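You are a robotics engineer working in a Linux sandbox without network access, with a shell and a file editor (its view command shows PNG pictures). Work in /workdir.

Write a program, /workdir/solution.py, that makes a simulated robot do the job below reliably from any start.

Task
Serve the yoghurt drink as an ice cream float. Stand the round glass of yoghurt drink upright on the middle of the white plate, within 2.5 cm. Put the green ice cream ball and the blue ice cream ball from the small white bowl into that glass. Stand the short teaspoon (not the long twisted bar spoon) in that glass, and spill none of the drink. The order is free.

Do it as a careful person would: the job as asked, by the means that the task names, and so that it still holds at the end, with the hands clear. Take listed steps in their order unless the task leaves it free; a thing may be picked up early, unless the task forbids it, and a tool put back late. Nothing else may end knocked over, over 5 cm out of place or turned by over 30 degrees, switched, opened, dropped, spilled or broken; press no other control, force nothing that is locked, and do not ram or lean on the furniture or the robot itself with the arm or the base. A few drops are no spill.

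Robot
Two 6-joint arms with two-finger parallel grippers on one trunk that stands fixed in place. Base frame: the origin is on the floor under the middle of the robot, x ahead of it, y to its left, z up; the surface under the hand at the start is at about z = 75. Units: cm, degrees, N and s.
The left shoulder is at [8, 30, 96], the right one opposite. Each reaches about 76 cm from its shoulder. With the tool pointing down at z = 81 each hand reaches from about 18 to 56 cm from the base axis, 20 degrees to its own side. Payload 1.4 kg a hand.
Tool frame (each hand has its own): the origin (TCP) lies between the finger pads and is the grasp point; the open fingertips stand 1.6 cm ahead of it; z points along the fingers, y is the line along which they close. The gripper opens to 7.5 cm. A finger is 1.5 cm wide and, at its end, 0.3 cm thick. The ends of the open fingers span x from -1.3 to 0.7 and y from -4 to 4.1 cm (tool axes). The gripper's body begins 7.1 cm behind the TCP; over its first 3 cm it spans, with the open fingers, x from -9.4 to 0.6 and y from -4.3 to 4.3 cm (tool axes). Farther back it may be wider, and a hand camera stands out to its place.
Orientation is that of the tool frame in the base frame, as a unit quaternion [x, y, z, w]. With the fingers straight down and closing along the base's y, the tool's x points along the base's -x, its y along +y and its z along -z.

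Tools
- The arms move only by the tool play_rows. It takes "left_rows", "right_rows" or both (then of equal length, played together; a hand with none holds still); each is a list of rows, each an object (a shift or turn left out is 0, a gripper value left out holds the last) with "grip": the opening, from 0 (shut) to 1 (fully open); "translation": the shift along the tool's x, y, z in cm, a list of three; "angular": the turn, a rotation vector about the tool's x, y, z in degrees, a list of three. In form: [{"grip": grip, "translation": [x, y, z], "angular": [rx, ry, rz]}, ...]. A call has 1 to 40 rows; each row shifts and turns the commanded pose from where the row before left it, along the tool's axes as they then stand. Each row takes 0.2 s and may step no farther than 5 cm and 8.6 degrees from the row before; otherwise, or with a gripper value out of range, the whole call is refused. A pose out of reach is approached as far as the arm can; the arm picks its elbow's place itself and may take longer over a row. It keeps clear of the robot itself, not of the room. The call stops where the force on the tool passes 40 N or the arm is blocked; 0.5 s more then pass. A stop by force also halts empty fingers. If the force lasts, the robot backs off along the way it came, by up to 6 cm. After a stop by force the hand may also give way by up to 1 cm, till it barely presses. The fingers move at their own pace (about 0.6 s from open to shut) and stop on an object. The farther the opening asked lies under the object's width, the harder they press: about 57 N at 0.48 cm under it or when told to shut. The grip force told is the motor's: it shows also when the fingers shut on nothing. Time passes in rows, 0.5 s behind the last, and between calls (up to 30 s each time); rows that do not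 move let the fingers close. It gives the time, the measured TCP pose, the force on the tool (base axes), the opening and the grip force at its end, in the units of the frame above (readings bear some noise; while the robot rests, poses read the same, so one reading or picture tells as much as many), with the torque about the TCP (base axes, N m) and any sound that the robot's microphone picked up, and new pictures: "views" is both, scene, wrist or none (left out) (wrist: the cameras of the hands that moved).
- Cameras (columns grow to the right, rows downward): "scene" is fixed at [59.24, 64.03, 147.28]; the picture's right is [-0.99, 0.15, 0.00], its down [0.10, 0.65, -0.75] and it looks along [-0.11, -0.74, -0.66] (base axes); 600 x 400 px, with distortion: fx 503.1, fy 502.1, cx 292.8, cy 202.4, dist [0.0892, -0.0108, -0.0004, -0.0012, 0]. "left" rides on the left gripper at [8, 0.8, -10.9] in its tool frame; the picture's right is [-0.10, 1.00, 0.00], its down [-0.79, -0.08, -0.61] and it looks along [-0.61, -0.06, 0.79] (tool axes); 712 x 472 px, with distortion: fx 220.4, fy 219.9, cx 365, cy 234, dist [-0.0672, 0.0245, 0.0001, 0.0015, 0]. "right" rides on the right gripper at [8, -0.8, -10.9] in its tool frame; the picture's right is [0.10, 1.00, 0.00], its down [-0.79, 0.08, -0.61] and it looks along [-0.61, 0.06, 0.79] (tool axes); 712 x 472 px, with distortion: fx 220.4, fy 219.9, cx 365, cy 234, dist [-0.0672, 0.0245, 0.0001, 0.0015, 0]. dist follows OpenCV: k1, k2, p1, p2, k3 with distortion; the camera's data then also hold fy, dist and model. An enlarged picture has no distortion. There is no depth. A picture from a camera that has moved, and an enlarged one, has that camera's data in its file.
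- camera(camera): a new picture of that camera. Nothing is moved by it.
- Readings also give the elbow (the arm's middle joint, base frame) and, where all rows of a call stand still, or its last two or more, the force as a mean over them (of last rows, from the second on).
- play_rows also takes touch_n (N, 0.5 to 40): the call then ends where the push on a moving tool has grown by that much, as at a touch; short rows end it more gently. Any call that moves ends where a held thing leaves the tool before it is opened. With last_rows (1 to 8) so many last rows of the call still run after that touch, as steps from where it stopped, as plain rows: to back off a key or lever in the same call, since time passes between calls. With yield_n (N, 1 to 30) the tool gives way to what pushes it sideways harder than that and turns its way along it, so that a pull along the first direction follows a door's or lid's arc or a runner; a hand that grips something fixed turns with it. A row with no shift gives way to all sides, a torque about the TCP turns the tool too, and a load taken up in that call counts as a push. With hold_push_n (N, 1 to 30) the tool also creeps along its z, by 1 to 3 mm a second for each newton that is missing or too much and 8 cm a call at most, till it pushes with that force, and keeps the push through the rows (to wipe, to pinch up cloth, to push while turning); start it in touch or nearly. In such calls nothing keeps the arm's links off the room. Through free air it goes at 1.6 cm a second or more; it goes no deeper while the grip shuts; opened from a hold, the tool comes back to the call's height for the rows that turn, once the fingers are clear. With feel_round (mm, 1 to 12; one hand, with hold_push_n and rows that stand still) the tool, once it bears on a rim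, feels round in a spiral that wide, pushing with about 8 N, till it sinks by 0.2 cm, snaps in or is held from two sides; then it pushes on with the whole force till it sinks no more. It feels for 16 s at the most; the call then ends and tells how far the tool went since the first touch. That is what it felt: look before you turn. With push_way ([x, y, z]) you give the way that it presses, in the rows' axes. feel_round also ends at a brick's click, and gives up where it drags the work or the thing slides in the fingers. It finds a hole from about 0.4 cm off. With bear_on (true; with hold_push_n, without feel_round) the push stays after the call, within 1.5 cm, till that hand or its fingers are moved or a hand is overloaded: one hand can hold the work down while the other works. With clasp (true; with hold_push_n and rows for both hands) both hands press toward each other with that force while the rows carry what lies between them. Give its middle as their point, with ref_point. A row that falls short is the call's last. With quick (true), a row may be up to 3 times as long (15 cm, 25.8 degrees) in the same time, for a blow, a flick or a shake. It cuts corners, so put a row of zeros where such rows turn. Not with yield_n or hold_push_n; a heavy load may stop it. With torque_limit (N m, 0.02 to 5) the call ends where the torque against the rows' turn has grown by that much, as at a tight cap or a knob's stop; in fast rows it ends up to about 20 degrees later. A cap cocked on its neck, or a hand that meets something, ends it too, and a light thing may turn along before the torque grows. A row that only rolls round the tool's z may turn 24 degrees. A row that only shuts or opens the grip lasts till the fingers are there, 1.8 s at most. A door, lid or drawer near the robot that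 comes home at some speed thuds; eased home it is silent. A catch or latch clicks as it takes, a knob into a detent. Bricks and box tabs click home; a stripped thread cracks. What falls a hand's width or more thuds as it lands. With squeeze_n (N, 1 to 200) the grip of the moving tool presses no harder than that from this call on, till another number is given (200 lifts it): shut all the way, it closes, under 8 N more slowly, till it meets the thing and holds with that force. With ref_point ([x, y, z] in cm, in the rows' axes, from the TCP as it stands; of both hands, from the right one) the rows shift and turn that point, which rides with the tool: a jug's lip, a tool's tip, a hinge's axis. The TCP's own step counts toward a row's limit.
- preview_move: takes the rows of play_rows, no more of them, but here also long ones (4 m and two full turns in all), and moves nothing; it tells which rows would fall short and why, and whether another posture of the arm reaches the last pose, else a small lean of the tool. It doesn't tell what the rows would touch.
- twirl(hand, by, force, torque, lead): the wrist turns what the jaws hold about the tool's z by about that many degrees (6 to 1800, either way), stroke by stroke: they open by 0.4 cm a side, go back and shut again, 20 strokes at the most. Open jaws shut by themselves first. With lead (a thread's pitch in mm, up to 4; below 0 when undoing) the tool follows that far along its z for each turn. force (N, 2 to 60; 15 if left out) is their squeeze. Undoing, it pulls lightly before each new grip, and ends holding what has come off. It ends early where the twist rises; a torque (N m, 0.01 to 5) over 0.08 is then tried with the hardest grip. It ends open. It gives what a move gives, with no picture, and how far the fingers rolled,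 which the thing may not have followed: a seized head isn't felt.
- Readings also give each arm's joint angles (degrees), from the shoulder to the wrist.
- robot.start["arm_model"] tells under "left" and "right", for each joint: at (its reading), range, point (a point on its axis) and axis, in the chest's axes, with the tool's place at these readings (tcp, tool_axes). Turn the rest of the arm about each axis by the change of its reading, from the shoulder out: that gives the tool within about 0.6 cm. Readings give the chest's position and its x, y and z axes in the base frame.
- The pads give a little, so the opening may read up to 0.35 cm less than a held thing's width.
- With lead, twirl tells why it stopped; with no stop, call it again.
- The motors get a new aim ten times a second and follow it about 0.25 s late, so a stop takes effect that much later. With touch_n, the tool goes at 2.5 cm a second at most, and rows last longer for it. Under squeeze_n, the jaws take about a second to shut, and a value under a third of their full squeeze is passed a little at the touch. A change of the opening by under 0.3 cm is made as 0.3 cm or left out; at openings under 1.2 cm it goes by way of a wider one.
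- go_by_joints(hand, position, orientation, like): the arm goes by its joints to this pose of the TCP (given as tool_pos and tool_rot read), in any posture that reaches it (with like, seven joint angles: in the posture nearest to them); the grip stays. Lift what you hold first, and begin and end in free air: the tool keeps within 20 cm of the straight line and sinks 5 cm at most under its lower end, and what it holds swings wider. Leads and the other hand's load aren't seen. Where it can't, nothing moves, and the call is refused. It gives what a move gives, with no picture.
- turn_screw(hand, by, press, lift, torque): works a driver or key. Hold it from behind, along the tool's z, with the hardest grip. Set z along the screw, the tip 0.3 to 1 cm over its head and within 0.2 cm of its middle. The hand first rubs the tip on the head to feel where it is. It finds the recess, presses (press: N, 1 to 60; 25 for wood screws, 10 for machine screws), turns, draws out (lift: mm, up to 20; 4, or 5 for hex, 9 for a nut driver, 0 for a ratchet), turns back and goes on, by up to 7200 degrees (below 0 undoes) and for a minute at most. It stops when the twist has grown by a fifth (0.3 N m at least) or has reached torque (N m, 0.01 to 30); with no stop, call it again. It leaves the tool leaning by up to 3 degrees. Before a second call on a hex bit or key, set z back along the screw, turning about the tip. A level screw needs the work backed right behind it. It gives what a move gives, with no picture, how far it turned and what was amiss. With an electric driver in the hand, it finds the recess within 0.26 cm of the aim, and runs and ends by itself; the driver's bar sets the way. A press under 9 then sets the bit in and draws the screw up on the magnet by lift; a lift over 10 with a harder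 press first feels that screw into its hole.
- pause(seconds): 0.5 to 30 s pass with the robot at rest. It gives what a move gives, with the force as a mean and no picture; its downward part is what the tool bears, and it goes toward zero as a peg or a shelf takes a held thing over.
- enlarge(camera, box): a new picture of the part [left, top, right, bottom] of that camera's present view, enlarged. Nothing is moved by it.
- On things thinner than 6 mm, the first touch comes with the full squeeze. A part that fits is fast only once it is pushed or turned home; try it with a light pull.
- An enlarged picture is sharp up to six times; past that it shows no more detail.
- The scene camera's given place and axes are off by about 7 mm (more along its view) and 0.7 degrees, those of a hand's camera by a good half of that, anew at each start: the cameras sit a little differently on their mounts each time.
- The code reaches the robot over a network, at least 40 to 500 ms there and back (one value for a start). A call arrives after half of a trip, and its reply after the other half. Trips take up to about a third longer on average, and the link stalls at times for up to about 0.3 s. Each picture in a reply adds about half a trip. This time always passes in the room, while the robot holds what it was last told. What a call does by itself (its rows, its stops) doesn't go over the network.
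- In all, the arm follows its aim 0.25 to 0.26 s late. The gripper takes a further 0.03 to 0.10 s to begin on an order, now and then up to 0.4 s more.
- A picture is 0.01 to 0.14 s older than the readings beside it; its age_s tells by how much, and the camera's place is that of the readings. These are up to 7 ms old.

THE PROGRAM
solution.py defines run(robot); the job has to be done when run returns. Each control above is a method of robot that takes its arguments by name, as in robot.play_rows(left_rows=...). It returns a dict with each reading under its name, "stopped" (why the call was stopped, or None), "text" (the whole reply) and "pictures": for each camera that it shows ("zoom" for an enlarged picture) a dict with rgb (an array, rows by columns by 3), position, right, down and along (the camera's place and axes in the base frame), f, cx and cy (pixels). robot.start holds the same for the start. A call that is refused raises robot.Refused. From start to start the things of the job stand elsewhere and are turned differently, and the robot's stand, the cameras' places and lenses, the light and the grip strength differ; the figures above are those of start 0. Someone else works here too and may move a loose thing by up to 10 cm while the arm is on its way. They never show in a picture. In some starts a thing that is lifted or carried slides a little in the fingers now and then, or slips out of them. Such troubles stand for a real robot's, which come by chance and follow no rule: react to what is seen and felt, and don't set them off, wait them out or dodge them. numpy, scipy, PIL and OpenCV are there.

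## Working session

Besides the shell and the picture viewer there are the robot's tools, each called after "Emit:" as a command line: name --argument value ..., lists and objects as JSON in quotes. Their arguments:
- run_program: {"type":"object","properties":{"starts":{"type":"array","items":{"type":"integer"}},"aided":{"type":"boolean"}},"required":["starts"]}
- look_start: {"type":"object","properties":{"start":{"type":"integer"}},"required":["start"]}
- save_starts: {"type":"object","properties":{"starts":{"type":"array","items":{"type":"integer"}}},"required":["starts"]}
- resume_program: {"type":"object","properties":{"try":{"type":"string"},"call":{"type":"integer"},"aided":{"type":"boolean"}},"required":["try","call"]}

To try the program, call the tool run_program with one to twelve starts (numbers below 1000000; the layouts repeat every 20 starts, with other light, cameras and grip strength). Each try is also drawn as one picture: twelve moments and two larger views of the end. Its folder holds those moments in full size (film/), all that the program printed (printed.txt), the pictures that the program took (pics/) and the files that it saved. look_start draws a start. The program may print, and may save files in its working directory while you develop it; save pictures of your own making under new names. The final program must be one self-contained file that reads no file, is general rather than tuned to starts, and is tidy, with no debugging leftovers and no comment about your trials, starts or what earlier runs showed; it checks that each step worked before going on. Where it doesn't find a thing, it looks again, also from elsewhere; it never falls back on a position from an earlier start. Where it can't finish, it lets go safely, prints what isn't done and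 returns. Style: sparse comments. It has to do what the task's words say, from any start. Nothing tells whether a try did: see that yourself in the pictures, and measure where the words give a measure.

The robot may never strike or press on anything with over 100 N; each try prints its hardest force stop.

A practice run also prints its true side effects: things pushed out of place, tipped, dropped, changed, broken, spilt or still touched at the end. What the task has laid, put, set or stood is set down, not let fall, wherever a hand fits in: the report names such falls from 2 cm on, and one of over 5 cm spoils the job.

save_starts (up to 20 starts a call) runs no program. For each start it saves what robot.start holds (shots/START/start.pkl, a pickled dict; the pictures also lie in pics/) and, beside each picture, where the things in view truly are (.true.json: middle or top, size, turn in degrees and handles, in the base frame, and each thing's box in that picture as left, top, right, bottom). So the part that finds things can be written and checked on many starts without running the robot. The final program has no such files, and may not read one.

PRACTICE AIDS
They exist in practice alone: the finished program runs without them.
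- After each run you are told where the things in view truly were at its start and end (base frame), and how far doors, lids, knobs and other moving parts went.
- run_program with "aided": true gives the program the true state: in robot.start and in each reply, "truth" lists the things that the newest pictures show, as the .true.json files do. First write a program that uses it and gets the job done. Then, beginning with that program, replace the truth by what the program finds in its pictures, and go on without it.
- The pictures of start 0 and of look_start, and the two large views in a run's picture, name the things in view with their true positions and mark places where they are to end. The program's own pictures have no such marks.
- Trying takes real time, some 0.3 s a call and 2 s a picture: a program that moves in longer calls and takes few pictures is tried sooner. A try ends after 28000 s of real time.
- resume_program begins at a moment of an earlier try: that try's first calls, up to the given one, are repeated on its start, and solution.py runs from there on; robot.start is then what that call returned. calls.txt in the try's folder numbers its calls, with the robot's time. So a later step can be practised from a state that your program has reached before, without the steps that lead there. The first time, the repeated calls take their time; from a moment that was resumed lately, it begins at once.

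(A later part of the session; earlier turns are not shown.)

```bash
cd /workdir && cat build.sh && wc -l src/*.py && cat src/base.py src/arm.py
```

```text
#!/bin/bash
# build.sh [final]
cd /workdir/src
if [ "$1" = final ]; then cat base.py find.py fit.py see.py arm.py room.py job.py | grep -v '#D$' > ../solution.py
else cat base.py find.py fit.py see.py arm.py room.py dev.py job.py > ../solution.py; fi
python3 -m py_compile ../solution.py && wc -l ../solution.py
  178 src/arm.py
   45 src/arm0.py
   96 src/arm1.py
  104 src/base.py
   77 src/dev.py
   19 src/e1.py
   28 src/e2.py
   31 src/e3.py
   40 src/e4.py
   71 src/e5.py
  147 src/find.py
   59 src/fit.py
  645 src/job.py
   80 src/room.py
  157 src/see.py
 1777 total
import copy
import itertools

import numpy as np
import cv2
from scipy.ndimage import distance_transform_edt
from scipy.spatial.transform import Rotation as Rot

UP = np.array([0.0, 0.0, 1.0])


def unit(v):
    v = np.asarray(v, float)
    return v / np.linalg.norm(v, axis=-1, keepdims=True)


def rotvec(v):
    return Rot.from_rotvec(v).as_matrix()


def logrot(R):
    return Rot.from_matrix(R).as_rotvec()


def tool_frame(yaw, pitch, roll=0.0):
    """Fingers down, pitched outward by pitch toward the heading yaw, then rolled about them."""
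    down = np.diag([-1.0, 1.0, -1.0])
    return Rot.from_euler('ZY', [yaw, -pitch], degrees=True).as_matrix() @ down @ rotvec([0, 0, np.radians(roll)])


class View:
    def __init__(self, pic):
        self.rgb = np.asarray(pic['rgb'])
        self.p = np.array(pic['position'], float)
        u, _, vt = np.linalg.svd(np.array([pic['right'], pic['down'], pic['along']], float).T)
        self.R = u @ vt
        self.K = np.array([[pic['f'], 0, pic['cx']], [0, pic.get('fy', pic['f']), pic['cy']], [0, 0, 1]], float)
        self.dist = np.array(pic.get('dist', np.zeros(5)), float)
        self.open = np.ones(self.rgb.shape[:2], bool)

    def project(self, pts):
        c = (np.asarray(pts, float) - self.p) @ self.R
        z = np.maximum(c[..., 2], 1e-3)
        x, y = c[..., 0] / z, c[..., 1] / z
        k1, k2, p1, p2, k3 = self.dist
        r2 = x * x + y * y
        g = 1 + r2 * (k1 + r2 * (k2 + r2 * k3))
        xd = x * g + 2 * p1 * x * y + p2 * (r2 + 2 * x * x)
        yd = y * g + p1 * (r2 + 2 * y * y) + 2 * p2 * x * y
        return np.stack([self.K[0, 0] * xd + self.K[0, 2], self.K[1, 1] * yd + self.K[1, 2]], -1)

    def sees(self, pts, margin=0):
        c = (np.asarray(pts, float) - self.p) @ self.R
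        px, (h, w) = self.project(pts), self.rgb.shape[:2]
        ahead = c[..., 2] > 0.35 * np.linalg.norm(c, axis=-1)
        inside = np.all((px >= margin) & (px <= np.array([w, h]) - 1 - margin), axis=-1)
        return ahead & inside & self.open[px[..., 1].clip(0, h - 1).astype(int), px[..., 0].clip(0, w - 1).astype(int)]

    def rays(self, px):
        px = np.asarray(px, float)
        n = cv2.undistortPointsIter(px.reshape(-1, 1, 2), self.K, self.dist, None, None, (cv2.TERM_CRITERIA_COUNT, 20, 0))
        d = np.c_[n.reshape(-1, 2), np.ones(len(n))] @ self.R.T
        return unit(d).reshape(px.shape[:-1] + (3,))

    def on_plane(self, px, z):
        d = self.rays(px)
        return self.p + d * ((z - self.p[2]) / d[..., 2])[..., None]


class Kinematics:
    def __init__(self, model, chest_pos, chest_axes):
        C, c = np.array(chest_axes, float).T, np.array(chest_pos, float)
        self.live = [i for i, a in enumerate(model['axis']) if np.linalg.norm(a) > 0.5]
        self.at = np.array(model['at'])[self.live]
        self.range = np.array(model['range'])[self.live]
        self.point = np.array(model['point'])[self.live] @ C.T + c
        self.axis = unit(np.array(model['axis'])[self.live] @ C.T)
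        self.tcp = C @ np.array(model['tcp']) + c
        u, _, vt = np.linalg.svd(C @ np.array(model['tool_axes']).T)
        self.R0 = u @ vt

    def forward(self, q):
        R, t = np.eye(3), np.zeros(3)
        points, axes = [], []
        turns = rotvec(self.axis * np.radians(q - self.at)[:, None])
        for p, a, Q in zip(self.point, self.axis, turns):
            points.append(R @ p + t)
            axes.append(R @ a)
            t = t + R @ (p - Q @ p)
            R = R @ Q
        return R @ self.tcp + t, R @ self.R0, np.array(points), np.array(axes)

    def inverse(self, p, R, q0, margin=2.0):
        lo, hi = self.range[:, 0] + margin, self.range[:, 1] - margin
        q = np.clip(q0, lo, hi)
        for _ in range(40):
            pp, RR, pts, ax = self.forward(q)
            e = np.r_[p - pp, 20 * logrot(R @ RR.T)]
            if np.linalg.norm(e) < 0.02:
                break
            J = np.r_[np.cross(ax, pp - pts).T, 20 * ax.T]
            dq = np.degrees(np.linalg.solve(J.T @ J + 1.0 * np.eye(len(q)), J.T @ e))
            q = np.clip(q + dq * min(1, 25 / np.abs(dq).max()), lo, hi)
        return q, float(np.linalg.norm(e))


FOLDED = np.array([0, 5, 88, 80, 90, 0.0])
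OPEN = 7.5
WIDTHS = {'glass': (5.5, 7.35), 'green': (1.0, 2.9), 'blue': (1.0, 2.9), 'spoon': (0.09, 2.9)}
TITLES = {'glass': 'the glass', 'green': 'the green ball', 'blue': 'the blue ball', 'spoon': 'the teaspoon', 'plate': 'the plate', 'bowl': 'the bowl'}


class Trouble(Exception):
    """An attempt did not work out; the step may be tried again."""


def heading(v):
    return np.degrees(np.arctan2(v[1], v[0]))


def flat(v):
    return np.array([v[0], v[1], 0.0])


def eased(count):
    s = np.arange(1, count + 1) / count
    return 0.5 * s + 0.25 * (1 - np.cos(np.pi * s))


class Arm:
    """aim is the commanded pose; p and R are the pose as read, which trails it."""

    def __init__(self, robot, side):
        start = robot.start
        self.robot, self.side = robot, side
        self.kin = Kinematics(start['arm_model'][side], start['chest position'], start['chest axes'])
        self.base, self.parked, self.held, self.took = self.kin.point[0], False, None, None
        self.read(start)
        self.aim, self.aim_R = self.p, self.R
        view = View(start['pictures'][side])
        self.mount = {'p': self.R.T @ (view.p - self.p), 'R': self.R.T @ view.R, 'error': np.zeros(4), 'score': 0.0}
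        self.calibrate(start['pictures'][side])

    def read(self, reply):
        self.p = np.array(reply[self.side + '_tool_pos'], float)
        self.R = Rot.from_quat(reply[self.side + '_tool_rot']).as_matrix()
        self.q = np.array(reply[self.side + '_joint angles'], float)[self.kin.live]
        self.width = reply[self.side + '_gripper_width']

    def calibrate(self, pic):
        error, score = Look(pic, dict(self.mount, error=np.zeros(4)), self.width).mount_error()
        if score > max(self.mount['score'], 0.4):
            self.mount.update(error=error, score=score)

    def look(self):
        pic = self.robot.camera(camera=self.side)['pictures'][self.side]
        if self.width > OPEN - 0.1 and self.mount['score'] < 0.85:
            self.calibrate(pic)
        return Look(pic, self.mount, self.width)

    def play(self, poses, grip=None, **options):
        rows, p, R = [], self.aim, self.aim_R
        for p1, R1 in poses:
            rows.append({'translation': (R.T @ (p1 - p)).tolist(), 'angular': np.degrees(logrot(R.T @ R1)).tolist()})
            p, R = p1, R1
        if grip is not None:
            rows[0]['grip'] = min(grip / OPEN, 1.0)
        self.parked = False
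        for i in range(0, len(rows), 40):
            try:
                reply = self.robot.play_rows(**{self.side + '_rows': rows[i:i + 40]}, **options)
            except self.robot.Refused as refusal:
                raise self.halt(f'was refused a move: {refusal}')
            self.read(reply)
            log_move(self, reply, p, R, len(rows))  #D
            if reply['stopped']:
                raise self.halt(f'stopped: {reply["stopped"]}')
            if self.held and not self.holds(self.held):
                raise self.halt('lost its load')
        self.aim, self.aim_R = p, R
        if 'out of reach' in reply['text'] and self.held != 'glass':
            if np.linalg.norm(p - self.p) > 2.5 or np.linalg.norm(logrot(R.T @ self.R)) > 0.15:
                raise self.halt('fell short')
            self.aim, self.aim_R = self.p, self.R

    def halt(self, why):
        self.read(self.robot.pause(seconds=1.0))
        self.aim, self.aim_R = self.p, self.R
        return Trouble(f'the {self.side} arm {why}')

    def holds(self, name):
        return WIDTHS[name][0] < self.width < WIDTHS[name][1]

    def seize(self, name, squeeze):
        self.grip(0, wait=5, squeeze_n=squeeze)
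        if not self.holds(name):
            raise Trouble(f'{TITLES[name]} was missed')
        self.held, self.took = name, (self.p, self.R)

    def release(self, by):
        self.held = None
        self.grip(self.width + by, wait=3)

    def rise(self, height=13.0):
        if self.p[2] < TABLE + height - 1:
            self.shift((TABLE + height - self.p[2]) * UP, step=1.0)

    def grip(self, width, wait=0, **options):
        self.play([(self.aim, self.aim_R)] * (1 + wait), grip=width, **options)

    def shift(self, by, R=None, step=1.5, turn=4.0, **options):
        w = np.zeros(3) if R is None else logrot(self.aim_R.T @ R)
        count = max(1, int(np.ceil(max(np.linalg.norm(by) / step, np.degrees(np.linalg.norm(w)) / turn))))
        self.play([(self.aim + np.asarray(by) * s, self.aim_R @ rotvec(w * s)) for s in eased(count)], **options)

    def reach(self, p, step=1.5, within=0.15, slack=1.7):
        """Goes straight till the reading is at p, without winding the command up by more than slack."""
        self.shift(p - self.p, step=step)
        for _ in range(3):
            if np.linalg.norm(p - self.p) < within or np.linalg.norm(self.aim + p - 2 * self.p) > slack:
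                break
            self.shift(p - self.p, step=step)

    def lower(self, xy, lowest, step=0.4):
        """Goes down over xy till the hand no longer follows (True) or is at lowest."""
        stalls, moving = 0, False
        for _ in range(int((self.p[2] - lowest) / step) + 8):
            before = self.p[2]
            self.shift(np.r_[np.clip(0.6 * (xy[:2] - self.p[:2]), -0.4, 0.4), -step], step=0.3)
            followed = before - self.p[2] > 0.4 * step
            moving, stalls = moving or followed, 0 if followed else stalls + 1
            if stalls >= (2 if moving else 5):
                return True
            if self.p[2] < lowest:
                break
        return False

    def solve(self, p, R):
        """Joint angles for a pose, or None."""
        turn = heading(p - 20 * R[:, 2] - self.base) * self.kin.axis[0, 2]
        seeds = [np.array([turn, 30, 90, 20, 90, roll]) for roll in (-80, 0, 80)]
        seed = max(seeds, key=lambda q: np.trace(self.kin.forward(q)[1].T @ R))
        q, miss = self.kin.inverse(p, R, seed, margin=4.0)
        return q if miss < 0.1 else None

    def joints(self):
        return self.kin.inverse(self.aim, self.aim_R, self.q, margin=0.0)[0]

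    def path(self, q0, q1, arch, step):
        def poses(shares):
            return [self.kin.forward(q0 + (q1 - q0) * s - np.array([0, arch, 0, 0, 0, 0]) * np.sin(np.pi * s) ** 0.7)[:2] for s in shares]
        fine = poses(np.linspace(0, 1, 25).clip(0, 0.9999))
        size = max(max(np.linalg.norm(a[0] - b[0]) / step, np.degrees(np.linalg.norm(logrot(a[1].T @ b[1]))) / 5.2) for a, b in zip(fine, fine[1:]))
        return poses(eased(int(24 * size) + 1).clip(0, 1 - 1e-9))

    def swing(self, q, body, step=3.0, **options):
        """Goes by the joints, arching the way till body (tool-frame points) stays above the things on the counter."""
        if self.parked:
            self.fold(q[0])
        if np.linalg.norm(self.aim - self.p) > 2:
            self.aim, self.aim_R = self.p, self.R
        for arch in (0, 5, 10, 15, 20):
            poses = self.path(self.joints(), q, arch, step)
            heights = [(p + body @ R.T)[:, 2].min() for p, R in poses]
            if min(heights) >= min(TABLE + 12, heights[0] - 0.3, heights[-1] - 0.3):
                break
        self.play(poses, **options)

    def fold(self, turn=None):
        q = self.joints()
        folded = np.r_[q[0], FOLDED[1:]]
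        if np.abs(q - folded).max() > 12:
            self.parked = False
            self.swing(folded, hand_points(self.width))
        if turn is not None and abs(turn - q[0]) > 2:
            self.play(self.path(self.joints(), np.r_[turn, FOLDED[1:]], 0, 3.0))
        self.parked = False

    def park(self):
        if not self.parked:
            self.fold(-50)
            self.parked = True
```

```bash
cd /workdir && cat src/job.py
```

```text
SHAPES = {'plate': plate_outline, 'bowl': bowl_outline, 'glass': glass_outline}
LIKELY = {'plate': 0.48, 'bowl': 0.42, 'glass': 0.5}
SURE = {'plate': 0.64, 'bowl': 0.52, 'glass': 0.58}
BALLS = ('green', 'blue')
GLASS_GRIP_H = 7.25
BALL_IN_HAND, BALL_OPENING = np.array([-0.1, 0, 0.9]), 3.6
SPOON_GRIP, SPOON_OPENING, TIP_CORNER = 3.7, 3.2, np.array([-0.6, 0, 1.6])
TRIES = 6


def turn_by(degrees):
    return rotvec(np.radians(degrees) * UP)


def apart(a, b):
    return np.linalg.norm(flat(a - b))


class HeldGlass:
    """The glass's foot and axis in the tool frame, and the hand's unread tilt."""

    def __init__(self, arm, look, foot):
        self.arm, self.origin = arm, foot
        self.note(look, foot)
        self.unread = look.tool.T @ arm.R

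    def note(self, look, foot):
        self.foot, self.axis = look.tool.T @ (foot - look.tcp), look.tool.T @ UP

    def follow(self, look):
        tilt = np.cross(look.tool @ self.axis, UP)[:2]
        foot, tilt, score = look.measure(glass_outline, look.tcp + look.tilted(tilt).tool @ self.foot, 0.8, tilt)
        log_fit(look, 'glass', foot, tilt, score)  #D
        if score > LIKELY['glass']:
            self.note(look.tilted(tilt), foot)
            log('held', self.foot, self.axis)  #D

    def upright(self, yaw):
        """For a heading of the hand: its orientation as read, and the way from it to the foot."""
        R = rotvec(np.cross(self.arm.R @ self.axis, UP)) @ self.arm.R
        R = turn_by(yaw - heading((R @ self.unread)[:, 2])) @ R
        return R @ self.unread, R @ self.foot


class Job:
    def __init__(self, robot):
        self.robot, self.room = robot, Room()
        self.arms = [Arm(robot, 'right'), Arm(robot, 'left')]
        self.scene_error = np.zeros(3)
        self.last_seen, self.lifted, self.changed = {}, set(), False

    def take(self, arm):
        for other in self.arms:
            if other is not arm:
                other.park()
        return arm

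    def travel(self, arm, p, R, load=None, **options):
        q = arm.solve(p, R)
        if q is None:
            raise Trouble('a place is out of reach')
        body = hand_points(arm.width)
        self.take(arm).swing(q, body if load is None else np.vstack([body, load]), **options)

    def seize(self, arm, name, squeeze):
        self.changed = True
        arm.seize(name, squeeze)
        self.lifted.add(name)

    def deliver(self, arm, action, put_back=None):
        """Tries action for as long as the hand has its load; failing that, puts the load back."""
        name = arm.held
        for attempt in [action] * 3 + [put_back or (lambda: self.put_back(arm))] * 2:
            try:
                return attempt()
            except Trouble as trouble:
                print(f'{TITLES[name]} is not there yet: {trouble}')
                log('trouble', trouble)  #D
                if not (arm.held and arm.holds(name)):
                    arm.held, self.last_seen[name] = None, flat(arm.p) + TABLE * UP
                    return None
        arm.lower(arm.p, TABLE, step=0.8)
        arm.release(1.5)

    def put_back(self, arm):
        p, R = arm.took
        arm.rise(22 if arm.held == 'spoon' else 13)
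        self.travel(arm, p + 9 * UP, R)
        arm.reach(p + 1.5 * UP, step=0.8)
        arm.lower(p, p[2] - 0.5)
        arm.release(1.2)

    # Finding things

    def scene(self):
        return View(self.robot.camera(camera='scene')['pictures']['scene'])

    def overviews(self):
        """The counter from the fixed camera, then from the hands, turned several ways."""
        for arm in self.arms:
            arm.park()
        yield self.scene()
        for turn in (35, 0, 65):
            for arm in self.arms:
                self.take(arm).fold(turn)
                yield arm.look()

    def guesses(self, name):
        for view in self.overviews():
            by_hand = isinstance(view, Look)
            plan = Plan(view, cell=0.3 if by_hand and name in SHAPES else 0.2)
            if name in BALLS:
                score = 1.5 * plan.ball(name, TABLE + BALL_R + 0.4)
            else:
                score = plan.spoon()[0] if name == 'spoon' else getattr(plan, name)()
            for value, xy in plan.peaks(score, 2, 6.0):
                log('guess', name, round(value, 2), xy, rel(name, xy))  #D
                if value > 0.4:
                    yield np.r_[xy, TABLE] - (0 if by_hand else self.scene_error)

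    def vantage(self, target, distance, steepest):
        """An arm and a pose from which its camera shows target."""
        arms = [arm for arm in self.arms if arm.held] or self.arms
        for pitch in range(steepest, 60, 10):
            for arm in sorted(arms, key=lambda a: np.linalg.norm(target - a.base) + (12 if a.parked else 0)):
                for turn in (0, 25, -25, 50, -50):
                    R = tool_frame(heading(target - arm.base) + turn, pitch)
                    p = target - distance * R[:, 2]
                    p[2] = max(p[2], TABLE + (22 if arm.held == 'spoon' else 18.5 if 'spoon' in self.lifted else 14))
                    if self.room.clearance(p + hand_points(OPEN) @ R.T, ('clutter',)) > 2.5 and arm.solve(p, R) is not None:
                        return arm, p, R
        return None

    def looks(self, places, distance=17, steepest=12):
        """Each place that a hand can get to see, with its picture."""
        for place in places:
            found = self.vantage(place, distance, steepest)
            if found:
                arm, p, R = found
                self.travel(arm, p, R, grip=None if arm.held else OPEN)
                yield place, arm.look()

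    def measure(self, look, name, reaches, near=None, **options):
        """Updates where a round thing is. Gives the look with its tilt mended, or None."""
        fits = []
        for reach in reaches:
            foot, tilt, score = look.measure(SHAPES[name], self.room.at[name] if near is None else near, reach, **options)
            log_fit(look, name, foot, tilt, score)  #D
            if score > LIKELY[name] and -2.5 < foot[2] - TABLE < 3.5:
                fits.append((score, foot, tilt))
                if score > SURE[name]:
                    break
        if not fits:
            return None
        _, self.room.at[name], tilt = max(fits, key=lambda fit: fit[0])
        return look.tilted(tilt)

    def find(self, name, steepest=12):
        """Brings a hand's camera over a round thing and measures it."""
        known = [self.room.at[name]] if name in self.room.at else []
        for place, look in self.looks(itertools.chain(known, self.guesses(name)), 15 if name == 'bowl' else 17, steepest):
            look = self.measure(look, name, (2.0, 5.0), near=flat(place) + (TABLE + 0.5) * UP)
            if look:
                return look
        self.room.at.pop(name, None)
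        raise Trouble(f'{TITLES[name]} was not found')

    def survey(self):
        for arm in self.arms:
            arm.park()
        plan = Plan(self.scene())
        for name in SHAPES:
            value, xy = plan.peaks(getattr(plan, name)(), 1)[0]
            log('survey', name, round(value, 2), xy, rel(name, xy))  #D
            if value > 0.5:
                self.room.at[name] = np.r_[xy, TABLE]
        seen = self.room.at.get('plate')
        self.find('plate')
        if seen is not None and apart(seen, self.room.at['plate']) < 5:
            self.scene_error = flat(seen - self.room.at['plate'])
            for name in set(self.room.at) - {'plate'}:
                self.room.at[name] = self.room.at[name] - self.scene_error

    # The glass

    def glass_grasp(self, foot):
        """The arm and the steepest side grasp that reach the glass with some way to spare."""
        for spare, pitch in [(1.6, pitch) for pitch in range(45, 66, 3)] + [(0.7, pitch) for pitch in range(63, 73, 3)] + [(-0.5, 72)]:
            for arm in sorted(self.arms, key=lambda a: np.linalg.norm(foot - a.base)):
                for turn in (0, 15, -15, 30, -30, 45, -45):
                    R = tool_frame(heading(foot - arm.base) + turn, pitch)
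                    p, ahead = foot + (GLASS_GRIP_H + 0.65 / np.sin(np.radians(pitch))) * UP, unit(flat(R[:, 2]))
                    way = np.array([p - back * R[:, 2] + hand_points(OPEN) @ R.T for back in (0, 4, 8)])
                    if self.room.clearance(way, ('glass', 'plate')).min() > 1.5 and all(
                            arm.solve(p + d, R) is not None for d in (spare * ahead, (spare - 1) * ahead + 6 * UP, 2 * UP - 12 * R[:, 2])):
                        return arm, R, p - foot
        raise Trouble('the glass is out of reach')

    def grasp_glass(self):
        if 'glass' not in self.room.at:
            self.find('glass')
        foot = self.room.at['glass']
        arm, R, grip = self.glass_grasp(foot)
        self.travel(arm, foot + grip - 12 * R[:, 2] + 2 * UP, R, grip=OPEN)
        for back, reach, leeway in ((6.5, 2.0, 5.0), (3.0, 1.0, 2.0), (0.0, 0.7, 1.5), (0.0, 0.5, 1.5)):
            if not self.measure(arm.look(), 'glass', (reach, 5.0)):
                arm.rise(15)
                self.find('glass')
                raise Trouble('the glass was not where it had been seen')
            if apart(self.room.at['glass'], foot) > leeway:
                raise Trouble('the glass has moved')
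            foot = self.room.at['glass']
            if np.linalg.norm(foot + grip - back * R[:, 2] - arm.p) > 0.3:
                arm.reach(foot + grip - back * R[:, 2], step=1.5 if back else 0.6, within=0.5 if back else 0.2)
        self.seize(arm, 'glass', 35)
        look = self.measure(arm.look(), 'glass', (0.5, 1.5))
        if not look:
            self.release_glass(arm)
            raise Trouble('the glass does not show in the hand')
        return HeldGlass(arm, look, self.room.at.pop('glass'))

    def release_glass(self, arm):
        arm.release(OPEN)
        arm.shift(2.5 * UP - 1.0 * unit(flat(arm.R[:, 2])), step=0.6)
        arm.shift(5 * UP - 3.0 * unit(flat(arm.R[:, 2])))

    def glass_route(self, glass, spot):
        """The heading and the height with which the held glass gets to spot most freely."""
        arm, choices = glass.arm, []
        now = heading(arm.R[:, 2])
        level, hang = glass.upright(now)
        body = np.vstack([hand_points(arm.width) @ level.T, hang + glass_points()])
        for turn in heading(spot - arm.base) - now + np.array([0, -10, 10, -20, 20, -30, 30, -45, 45, -60, 60]):
            end = spot - turn_by(turn) @ hang
            if all(arm.solve(end + rise * UP, turn_by(turn) @ level) is not None for rise in (0, 3)):
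                gap = self.room.clearance(end + body @ turn_by(turn).T, ('plate',))
                choices.append((min(gap, 3.5) - 0.02 * len(choices), turn, end))
        if not choices:
            raise Trouble('its place is out of reach')
        gap, turn, end = max(choices, key=lambda choice: choice[0])
        lowest = max(spot[2], glass.origin[2] + PLATE_FLOOR * (apart(arm.p, end) > 12)) - hang[2] + 2.6
        for height in lowest + np.arange(0, 10, 0.8):
            way = [flat(arm.p + s * (end - arm.p)) + height * UP + body @ turn_by(s * turn).T for s in np.linspace(0, 1, 25)]
            if self.room.clearance(np.array(way), ('plate',)).min() > min(1.5, gap):
                break
        return now + turn, height

    def step_glass(self, glass, by, yaw, step):
        """Moves the laden hand by what the readings call for, since its sag changes on the way."""
        arm = glass.arm
        arm.shift(by, glass.upright(yaw)[0] @ arm.R.T @ arm.aim_R, step=step, turn=2.0)

    def carry_glass(self, glass, to_plate):
        arm = glass.arm
        for _ in range(16):
            look = arm.look()
            glass.follow(look)
            spot = self.room.at['plate'] + PLATE_FLOOR * UP if to_plate else glass.origin
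            foot = arm.p + arm.R @ glass.unread.T @ glass.foot
            if to_plate and apart(foot, spot) < 3.5:
                tilt = arm.R @ logrot(glass.unread.T)
                look = look.hiding(arm.p + arm.R @ glass.foot + glass_points() @ rotvec(np.cross(UP, arm.R @ glass.axis)).T)
                look = self.measure(look, 'plate', (1.5, 5.0), tilt=tilt[:2], lean=3.0)
                if not look:
                    self.place_from_scene('plate')
                    continue
                if np.linalg.norm(logrot(look.tool @ glass.unread @ arm.R.T)) > np.radians(4):
                    glass.unread = look.tool.T @ arm.R
                spot = self.room.at['plate'] + PLATE_FLOOR * UP
            yaw, height = self.glass_route(glass, spot)
            goal = spot - glass.upright(yaw)[1]
            if apart(goal, arm.p) < 1.3 and abs(yaw - heading(arm.R[:, 2])) < 12:
                return self.set_glass_down(glass, spot)
            now, here = heading(arm.R[:, 2]), arm.p - 0.5 * unit(flat(arm.R[:, 2]))
            for _ in range(7):
                if arm.p[2] < height - 0.5:
                    self.step_glass(glass, (flat(here) + height * UP - arm.p).clip(-1, [1, 1, 2.5]), now, 0.5)
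            share = 1 / np.ceil(apart(goal, arm.p) / 10)
            self.step_glass(glass, share * flat(goal - arm.p) + (height - arm.p[2]) * UP, now + share * (yaw - now), 1.2)
        raise Trouble('it did not come to its place')

    def place_from_scene(self, name):
        plan = Plan(self.scene())
        value, xy = plan.peaks(getattr(plan, name)(), 1)[0]
        spot = np.r_[xy, self.room.at[name][2]] - self.scene_error
        if value < 0.4 or apart(spot, self.room.at[name]) < 2:
            raise Trouble(f'{TITLES[name]} does not show')
        self.room.at[name] = spot

    def set_glass_down(self, glass, spot):
        """Aims short by the arm's sideways sag, which springs back as the glass is set down."""
        arm, yaw = glass.arm, heading(glass.arm.R[:, 2])
        goal = spot - glass.upright(yaw)[1] + 0.8 * flat(arm.p - arm.aim).clip(-1, 1)
        self.step_glass(glass, flat(goal - arm.p), yaw, 0.5)
        touched = arm.lower(goal, goal[2] - 1.5)
        log('set down', touched, arm.p - goal)  #D
        if not touched or arm.p[2] > goal[2] + 1.5:
            raise Trouble('it did not come to stand')
        self.room.at['glass'] = spot
        self.release_glass(arm)

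    def place_glass(self):
        if 'plate' not in self.room.at:
            self.find('plate')
        glass = self.grasp_glass()
        self.deliver(glass.arm, lambda: self.carry_glass(glass, True), lambda: self.carry_glass(glass, False))
        if 'glass' not in self.room.at:
            self.room.at['glass'] = self.last_seen.get('glass', glass.origin)
            glass.arm.release(OPEN)

    def face_glass(self, arm, reach, leeway):
        """Measures the glass from a hand that brings something."""
        foot = self.room.at['glass']
        look = self.measure(arm.look(), 'glass', (reach, 5.0))
        if not look:
            arm.rise(24 if arm.held == 'spoon' else 15)
            self.find('glass')
< truncated lines 320-356 >
...if colour in self.room.at:
                return True
        if elsewhere(itertools.chain([self.room.at[name] for name in ('glass', 'bowl') if name in self.room.at], self.guesses(colour))):
            return False
        raise Trouble(f'{TITLES[colour]} was not found')

    def ball_grasp(self, colour):
        ball, hand = self.room.at[colour], hand_points(BALL_OPENING) - BALL_IN_HAND
        frames = [(pitch, turn, roll) for pitch in (0, 10, 20, 30, 40, 50) for turn in (range(-180, 180, 20) if pitch else [0])
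                  for roll in range(-180, 180, 10) if np.sin(np.radians(pitch)) * abs(np.sin(np.radians(roll))) < 0.3]
        tips, choices = np.linalg.norm(hand, axis=1) < 3.0, []
        for arm in self.arms:
            Rs = np.array([tool_frame(heading(ball - arm.base) + turn, pitch, roll) for pitch, turn, roll in frames])
            pts = ball + hand @ Rs.transpose(0, 2, 1)
            gap = self.room.clearance(pts + 0.4 * UP * tips[:, None], (colour, 'clutter'))
            wide = self.room.clearance(pts[:, hand[:, 2] < -5], set(self.room.at) - {'glass'})
            for R, near, far, (pitch, turn, roll) in zip(Rs, gap, wide, frames):
                awkward = abs((turn - roll + 180) % 360 - 180) / 600 + abs(R[2, 1]) * 0.7 + pitch * (1 - np.cos(np.radians(turn))) / 150 + max(pitch - 20, 0) / 40
                if near > -0.4 and far > 0.5:
                    choices.append((1.5 * min(near, 0.9) + 0.5 * min(far - 2.5, 0) - awkward - 0.3 * arm.parked, len(choices), arm, R))
        for value, _, arm, R in sorted(choices, reverse=True)[:1500]:
            if all(arm.solve(ball - R @ BALL_IN_HAND + rise * UP, R) is not None for rise in (0, 11)):
                log('ball grasp', arm.side, round(value, 2), 'z', R[:, 2], 'x', R[:, 0])  #D
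                return arm, R
        raise Trouble(f'{TITLES[colour]} is out of reach')

    def track_ball(self, arm, colour, in_bowl, reach, leeway):
        """The hand's place for gripping the ball, from a fresh picture."""
        ball, look = self.room.at.pop(colour), arm.look()
        if in_bowl:
            look = self.measure(look, 'bowl', (reach, 5.0))
            if look:
                self.spot_balls_in_bowl(look)
        else:
            self.spot_ball(look, colour, ball, leeway, height=0.6)
        if colour not in self.room.at or apart(self.room.at[colour], ball) > leeway:
            raise Trouble(f'{TITLES[colour]} is not where it was')
        return self.room.at[colour] - look.tool @ BALL_IN_HAND

    def pick_ball(self, colour):
        in_bowl = self.find_ball(colour)
        arm, R = self.ball_grasp(colour)
        self.travel(arm, self.room.at[colour] - R @ BALL_IN_HAND + 10 * UP, R, grip=BALL_OPENING)
        arm.reach(self.track_ball(arm, colour, in_bowl, 1.5, 3.0) + 3.2 * UP, step=1.2, within=0.4)
        goal = self.track_ball(arm, colour, in_bowl, 0.8, 1.5)
        arm.reach(goal, step=0.5, within=0.3, slack=1.1)
        if not in_bowl:
            arm.lower(goal, goal[2] - 1.0)
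        del self.room.at[colour]
        arm.look()  #D
        self.seize(arm, colour, 3)
        return arm

    def drop_ball(self, arm):
        arm.rise()
        top = self.room.at['glass'] + 9.2 * UP
        for pitch in (17, 24, 31, 38, 45):
            R = tool_frame(heading(top - arm.base), pitch)
            spot = unit(flat(R[:, 2])) * (pitch - 15) * 0.035 - R @ BALL_IN_HAND
            if all(arm.solve(top + spot + R[:, 2] * 2 + rise * UP, R) is not None for rise in (0, 7)):
                break
        self.travel(arm, top + spot + (8 if 'spoon' in self.lifted else 5) * UP, R, step=1.5)
        for rise, reach, leeway in ((1.8, 2.0, 4.0), (-1.7, 0.7, 1.5)):
            self.face_glass(arm, reach, leeway)
            log_truth(arm.held)  #D
            arm.reach(self.room.at['glass'] + spot + (9.2 + rise) * UP, step=0.7, within=0.3)
        self.face_glass(arm, 0.5, 1.5)
        log_truth(arm.held)  #D
        miss = arm.p - self.room.at['glass'] - spot
        if apart(miss, 0) > 1.3 or miss[2] > 9.2:
            raise Trouble('it did not get into the mouth of the glass')
        arm.release(0.8)
        arm.shift(7 * UP, step=0.8)

    def add_ball(self, colour):
        arm = self.pick_ball(colour)
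        self.deliver(arm, lambda: self.drop_ball(arm))

    # The spoon

    def spot_spoon(self, look, near, reach, least, headings=range(0, 360, 6)):
        plan = Plan.around(look, near, reach + 11, 0.125)
        score, headings = plan.spoon(near[2], headings)
        i, j = np.unravel_index((score * (plan.distance(near) < reach)).argmax(), score.shape)
        log_spoon(look, np.array([plan.x[i], plan.y[j], near[2]]), headings[i, j], score[i, j])  #D
        if score[i, j] < least:
            return None
        self.last_seen['spoon'] = np.array([plan.x[i], plan.y[j], near[2]])
        return self.last_seen['spoon'], turn_by(headings[i, j])[:, 0]

    def find_spoon(self):
        known = [self.last_seen.pop('spoon')] if 'spoon' in self.last_seen else []
        for place, look in self.looks(itertools.chain(known, self.guesses('spoon'))):
            spoon = self.spot_spoon(look, place, 13, 0.48)
            if spoon:
                self.room.map_clutter(look, *spoon)
                return spoon
        raise Trouble('the teaspoon was not found')

    def spoon_grasp(self, arm, spot, way, slant, banks=(0, 12, -12, 22, -22)):
        """A pose with the finger ends on spot and the tool's x toward way, if the hand fits there."""
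        c, s = np.cos(np.radians(slant)), np.sin(np.radians(slant))
        x, z = c * way + s * UP, s * way - c * UP
        hand = hand_points(SPOON_OPENING)
        for bank in banks:
            R = rotvec(np.radians(bank) * way) @ np.c_[x, np.cross(z, x), z]
            p = spot - R @ TIP_CORNER
            if self.room.clearance(p + hand[hand[:, 2] < -2] @ R.T) > 1.8 and all(arm.solve(p + rise * UP, R) is not None for rise in (-1, 11)):
                return R
        return None

    def spoon_entry(self, arm, slant):
        """The hand's orientation with the held spoon standing in the glass."""
        foot, choices = self.room.at['glass'], []
        for lean in (15, 21):
            for turn in (0, 15, -15, 30, -30, 45, -45, 60, -60):
                R = tool_frame(heading(foot - arm.base) + turn, 90 - slant - lean)
                p, back = foot + 11 * UP, -unit(flat(R[:, 2]))
                gap = self.room.clearance(p + hand_points(SPOON_OPENING) @ R.T, ('glass', 'clutter'))
                if gap > 1.8 and all(arm.solve(p + d, R) is not None for d in (-UP, 12 * UP, 12 * UP + 8 * back)):
                    choices.append((min(gap, 4) - abs(turn) / 60 - lean / 10, len(choices), R))
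        return max(choices)[2] if choices else None

    def spoon_plan(self, centre, way, slants=(25, 20, 15, 10, 5)):
        for banks, slant in itertools.product(((0,), (12, -12), (22, -22)), slants):
            for arm in sorted(self.arms, key=lambda a: a.parked):
                R = self.spoon_grasp(arm, centre - SPOON_GRIP * way, way, slant, banks)
                if R is not None and self.spoon_entry(arm, slant) is not None:
                    return arm, R, slant
        return None

    def pick_spoon(self, arm, R, centre, way, along):
        """Takes the spoon at along from its middle. Gives its middle and its tip in the tool frame."""
        self.travel(arm, centre + along * way - R @ TIP_CORNER + 10 * UP, R, grip=SPOON_OPENING)
        for rise, reach, turn in ((3.5, 4.0, 20), (1.5, 1.5, 8)):
            spoon = self.spot_spoon(arm.look(), centre, reach, 0.38, heading(way) + np.linspace(-turn, turn, 17))
            if not spoon:
                raise Trouble('the teaspoon is not where it was')
            R, (centre, way) = turn_by(heading(spoon[1]) - heading(way)) @ R, spoon
            p = centre + along * way - R @ TIP_CORNER
            arm.shift(p + (rise + self.room.ground(p) - TABLE) * UP - arm.p, R, step=1.0)
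        touched = arm.lower(p, p[2] - 2.0)
        log('spoon touch', touched, arm.p - p)  #D
        arm.look()  #D
        self.seize(arm, 'spoon', 30)
        arm.look()  #D
        axis = R.T @ unit(way + 0.09 * UP)
        middle = TIP_CORNER + R.T @ (0.5 * UP) - along * axis
        return middle, middle + SPOON_L / 2 * axis

    def lift_spoon(self, arm, load, height):
        """Draws it out from under the robot's platform first."""
        under = PLATFORM[1, 0] + 2.5 - (arm.p + np.array(load) @ arm.R.T)[:, 0].min()
        if under > 0 and arm.p[2] < PLATFORM[1, 2]:
            arm.shift([under, 0, 2.0], step=0.8)
        arm.rise(height)

    def turn_spoon(self, centre, way):
        """Lays the spoon so that it can be taken with its bowl on the camera's side."""
        moves = [(turn, np.array([x, y, 0])) for turn in range(-120, 121, 20) for x in (-8, -4, 0, 4, 8, 12) for y in (-8, -4, 0, 4, 8)]
        moves.sort(key=lambda move: abs(move[0]) / 15 + np.linalg.norm(move[1]))
        for banks, slant, sense in itertools.product(((0,), (12, -12, 22, -22)), (0, -12, 12, -24, 24), (1, -1)):
            for arm in sorted(self.arms, key=lambda a: a.parked):
                R = self.spoon_grasp(arm, centre, sense * way, slant, banks)
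                for turn, by in moves if R is not None else ():
                    Z = turn_by(turn)
                    p = centre + by - Z @ R @ TIP_CORNER
                    if (self.room.clearance(spoon_points(centre + by + 0.5 * UP, Z @ way)) > 3
                            and self.room.clearance(p + hand_points(SPOON_OPENING) @ (Z @ R).T) > 1.8
                            and all(arm.solve(p + rise * UP, Z @ R) is not None for rise in (-1, 11))
                            and all(self.spoon_plan(centre + by, turn_by(turn + k) @ way, (20,)) for k in (-9, 9))):
                        log('turn spoon', arm.side, sense, slant, turn, by)  #D
                        middle, tip = self.pick_spoon(arm, R, centre, way, 0.0)
                        return self.deliver(arm, lambda: self.lay_spoon(arm, (tip, 2 * middle - tip), p, Z @ R))
        raise Trouble('the teaspoon is out of reach')

    def lay_spoon(self, arm, load, p, R):
        self.lift_spoon(arm, load, 6.5)
        arm.shift(p + 5 * UP - arm.p, R, turn=5.0)
        arm.shift(-2 * UP, step=1.0)
        arm.lower(p, p[2] - 2.0)
        arm.release(SPOON_OPENING)
        self.last_seen['spoon'] = flat(p) + TABLE * UP
        arm.rise()

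    def stand_spoon(self, arm, load, slant):
        self.lift_spoon(arm, load, 14 if arm.R[2, 2] < -0.85 else 23)
        entry, tip = self.spoon_entry(arm, slant), load[1]
        if entry is None:
            raise Trouble('the glass is out of reach')
        back = -unit(flat(entry[:, 2]))
        self.travel(arm, self.room.at['glass'] + 11.5 * UP + 8 * back - entry @ tip, entry, load=np.array(load), step=2.0)
        for behind, reach, leeway in ((4.0, 2.0, 4.0), (0.2, 1.0, 1.5)):
            look = self.face_glass(arm, reach, leeway)
            log_truth('spoon')  #D
            goal = self.room.at['glass'] + behind * back - look.tool @ tip
            arm.reach(goal + 11.5 * UP, step=1.0, within=0.3)
        arm.look()  #D
        log_truth('spoon')  #D
        if arm.lower(goal, goal[2] + 7.0, step=0.7):
            raise Trouble('it met the rim')
        self.face_glass(arm, 0.7, 1.5)
        log_truth('spoon')  #D
        touched = arm.lower(goal + 0.8 * back, goal[2] - 1.0, step=0.6)
        log('spoon in', touched, arm.p - goal)  #D
        self.face_glass(arm, 0.7, 1.5)
        log_truth('spoon')  #D
        if arm.p[2] > goal[2] + 3.0:
            raise Trouble('it did not reach the bottom')
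        arm.release(2.3)
        arm.shift(6 * back + 4 * UP, step=0.8)
        arm.rise(19)

    def add_spoon(self):
        spoon = self.find_spoon()
        if self.spoon_plan(*spoon) is None:
            self.turn_spoon(*spoon)
            spoon = self.find_spoon()
        plan = self.spoon_plan(*spoon)
        if plan is None:
            raise Trouble('the teaspoon lies awkwardly')
        arm, R, slant = plan
        log('spoon plan', arm.side, 'z', R[:, 2], 'slant', slant)  #D
        load = self.pick_spoon(arm, R, *spoon, -SPOON_GRIP)
        self.deliver(arm, lambda: self.stand_spoon(arm, load, slant))

    # The whole job

    def inspect(self):
        """Looks at the glass; gives the things that are where they belong."""
        done, offsets = set(), []
        for steepest in (17, 37):
            look = self.find('glass', steepest)
            foot = self.room.at['glass']
            log('afloat', [round(look.afloat(colour, foot), 2) for colour in BALLS], 'handle', round(look.handle(foot), 2), sorted(self.lifted))  #D
            done |= {colour for colour in BALLS if colour in self.lifted and look.afloat(colour, foot) > 0.3}
            if 'spoon' in self.lifted and look.handle(foot) > 0.6:
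                done.add('spoon')
            if self.measure(look.hiding(foot + glass_points()), 'plate', (1.5, 4.0), near=foot - PLATE_FLOOR * UP, height=0.4, lean=1.0):
                offsets.append(apart(foot, self.room.at['plate']))
                log('off the middle', foot - self.room.at['plate'])  #D
            if offsets and np.mean(offsets) < (1.5 if len(offsets) == 1 else 1.9):
                done.add('glass')
            if done >= self.lifted:
                break
        if not offsets:
            self.room.at.pop('plate', None)
        return done

    def attempt(self, step):
        try:
            return step()
        except Trouble as trouble:
            print(f'trying again: {trouble}')
            log('trouble', trouble)  #D
            return None
        finally:
            self.clear_hands()

    def clear_hands(self):
        for arm in self.arms:
            try:
                arm.rise()
            except Trouble as trouble:
                print(trouble)

    def serve(self):
        """Gives the things that did not get to their places."""
        steps = {'glass': self.place_glass, 'green': lambda: self.add_ball('green'), 'blue': lambda: self.add_ball('blue'), 'spoon': self.add_spoon}
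        done, tries = set(), dict.fromkeys(steps, 0)
        self.attempt(self.survey)
        while True:
            left = [name for name in steps if name not in done and tries[name] < TRIES and (name == 'glass' or 'glass' in self.room.at)]
            if not left:
                return [name for name in steps if name not in done]
            tries[left[0]] += 1
            self.attempt(steps[left[0]])
            if self.changed:
                done, self.changed = self.attempt(self.inspect) or set(), False


def run(robot):
    robot = Spy(robot)  #D
    job = Job(robot)
    left = job.serve()
    for arm in job.arms:
        job.attempt(arm.park)
    for name in left:
        print(f'not done: {TITLES[name]} is not seen', 'on the middle of the plate' if name == 'glass' else 'in the glass')
    robot.done()  #D
```

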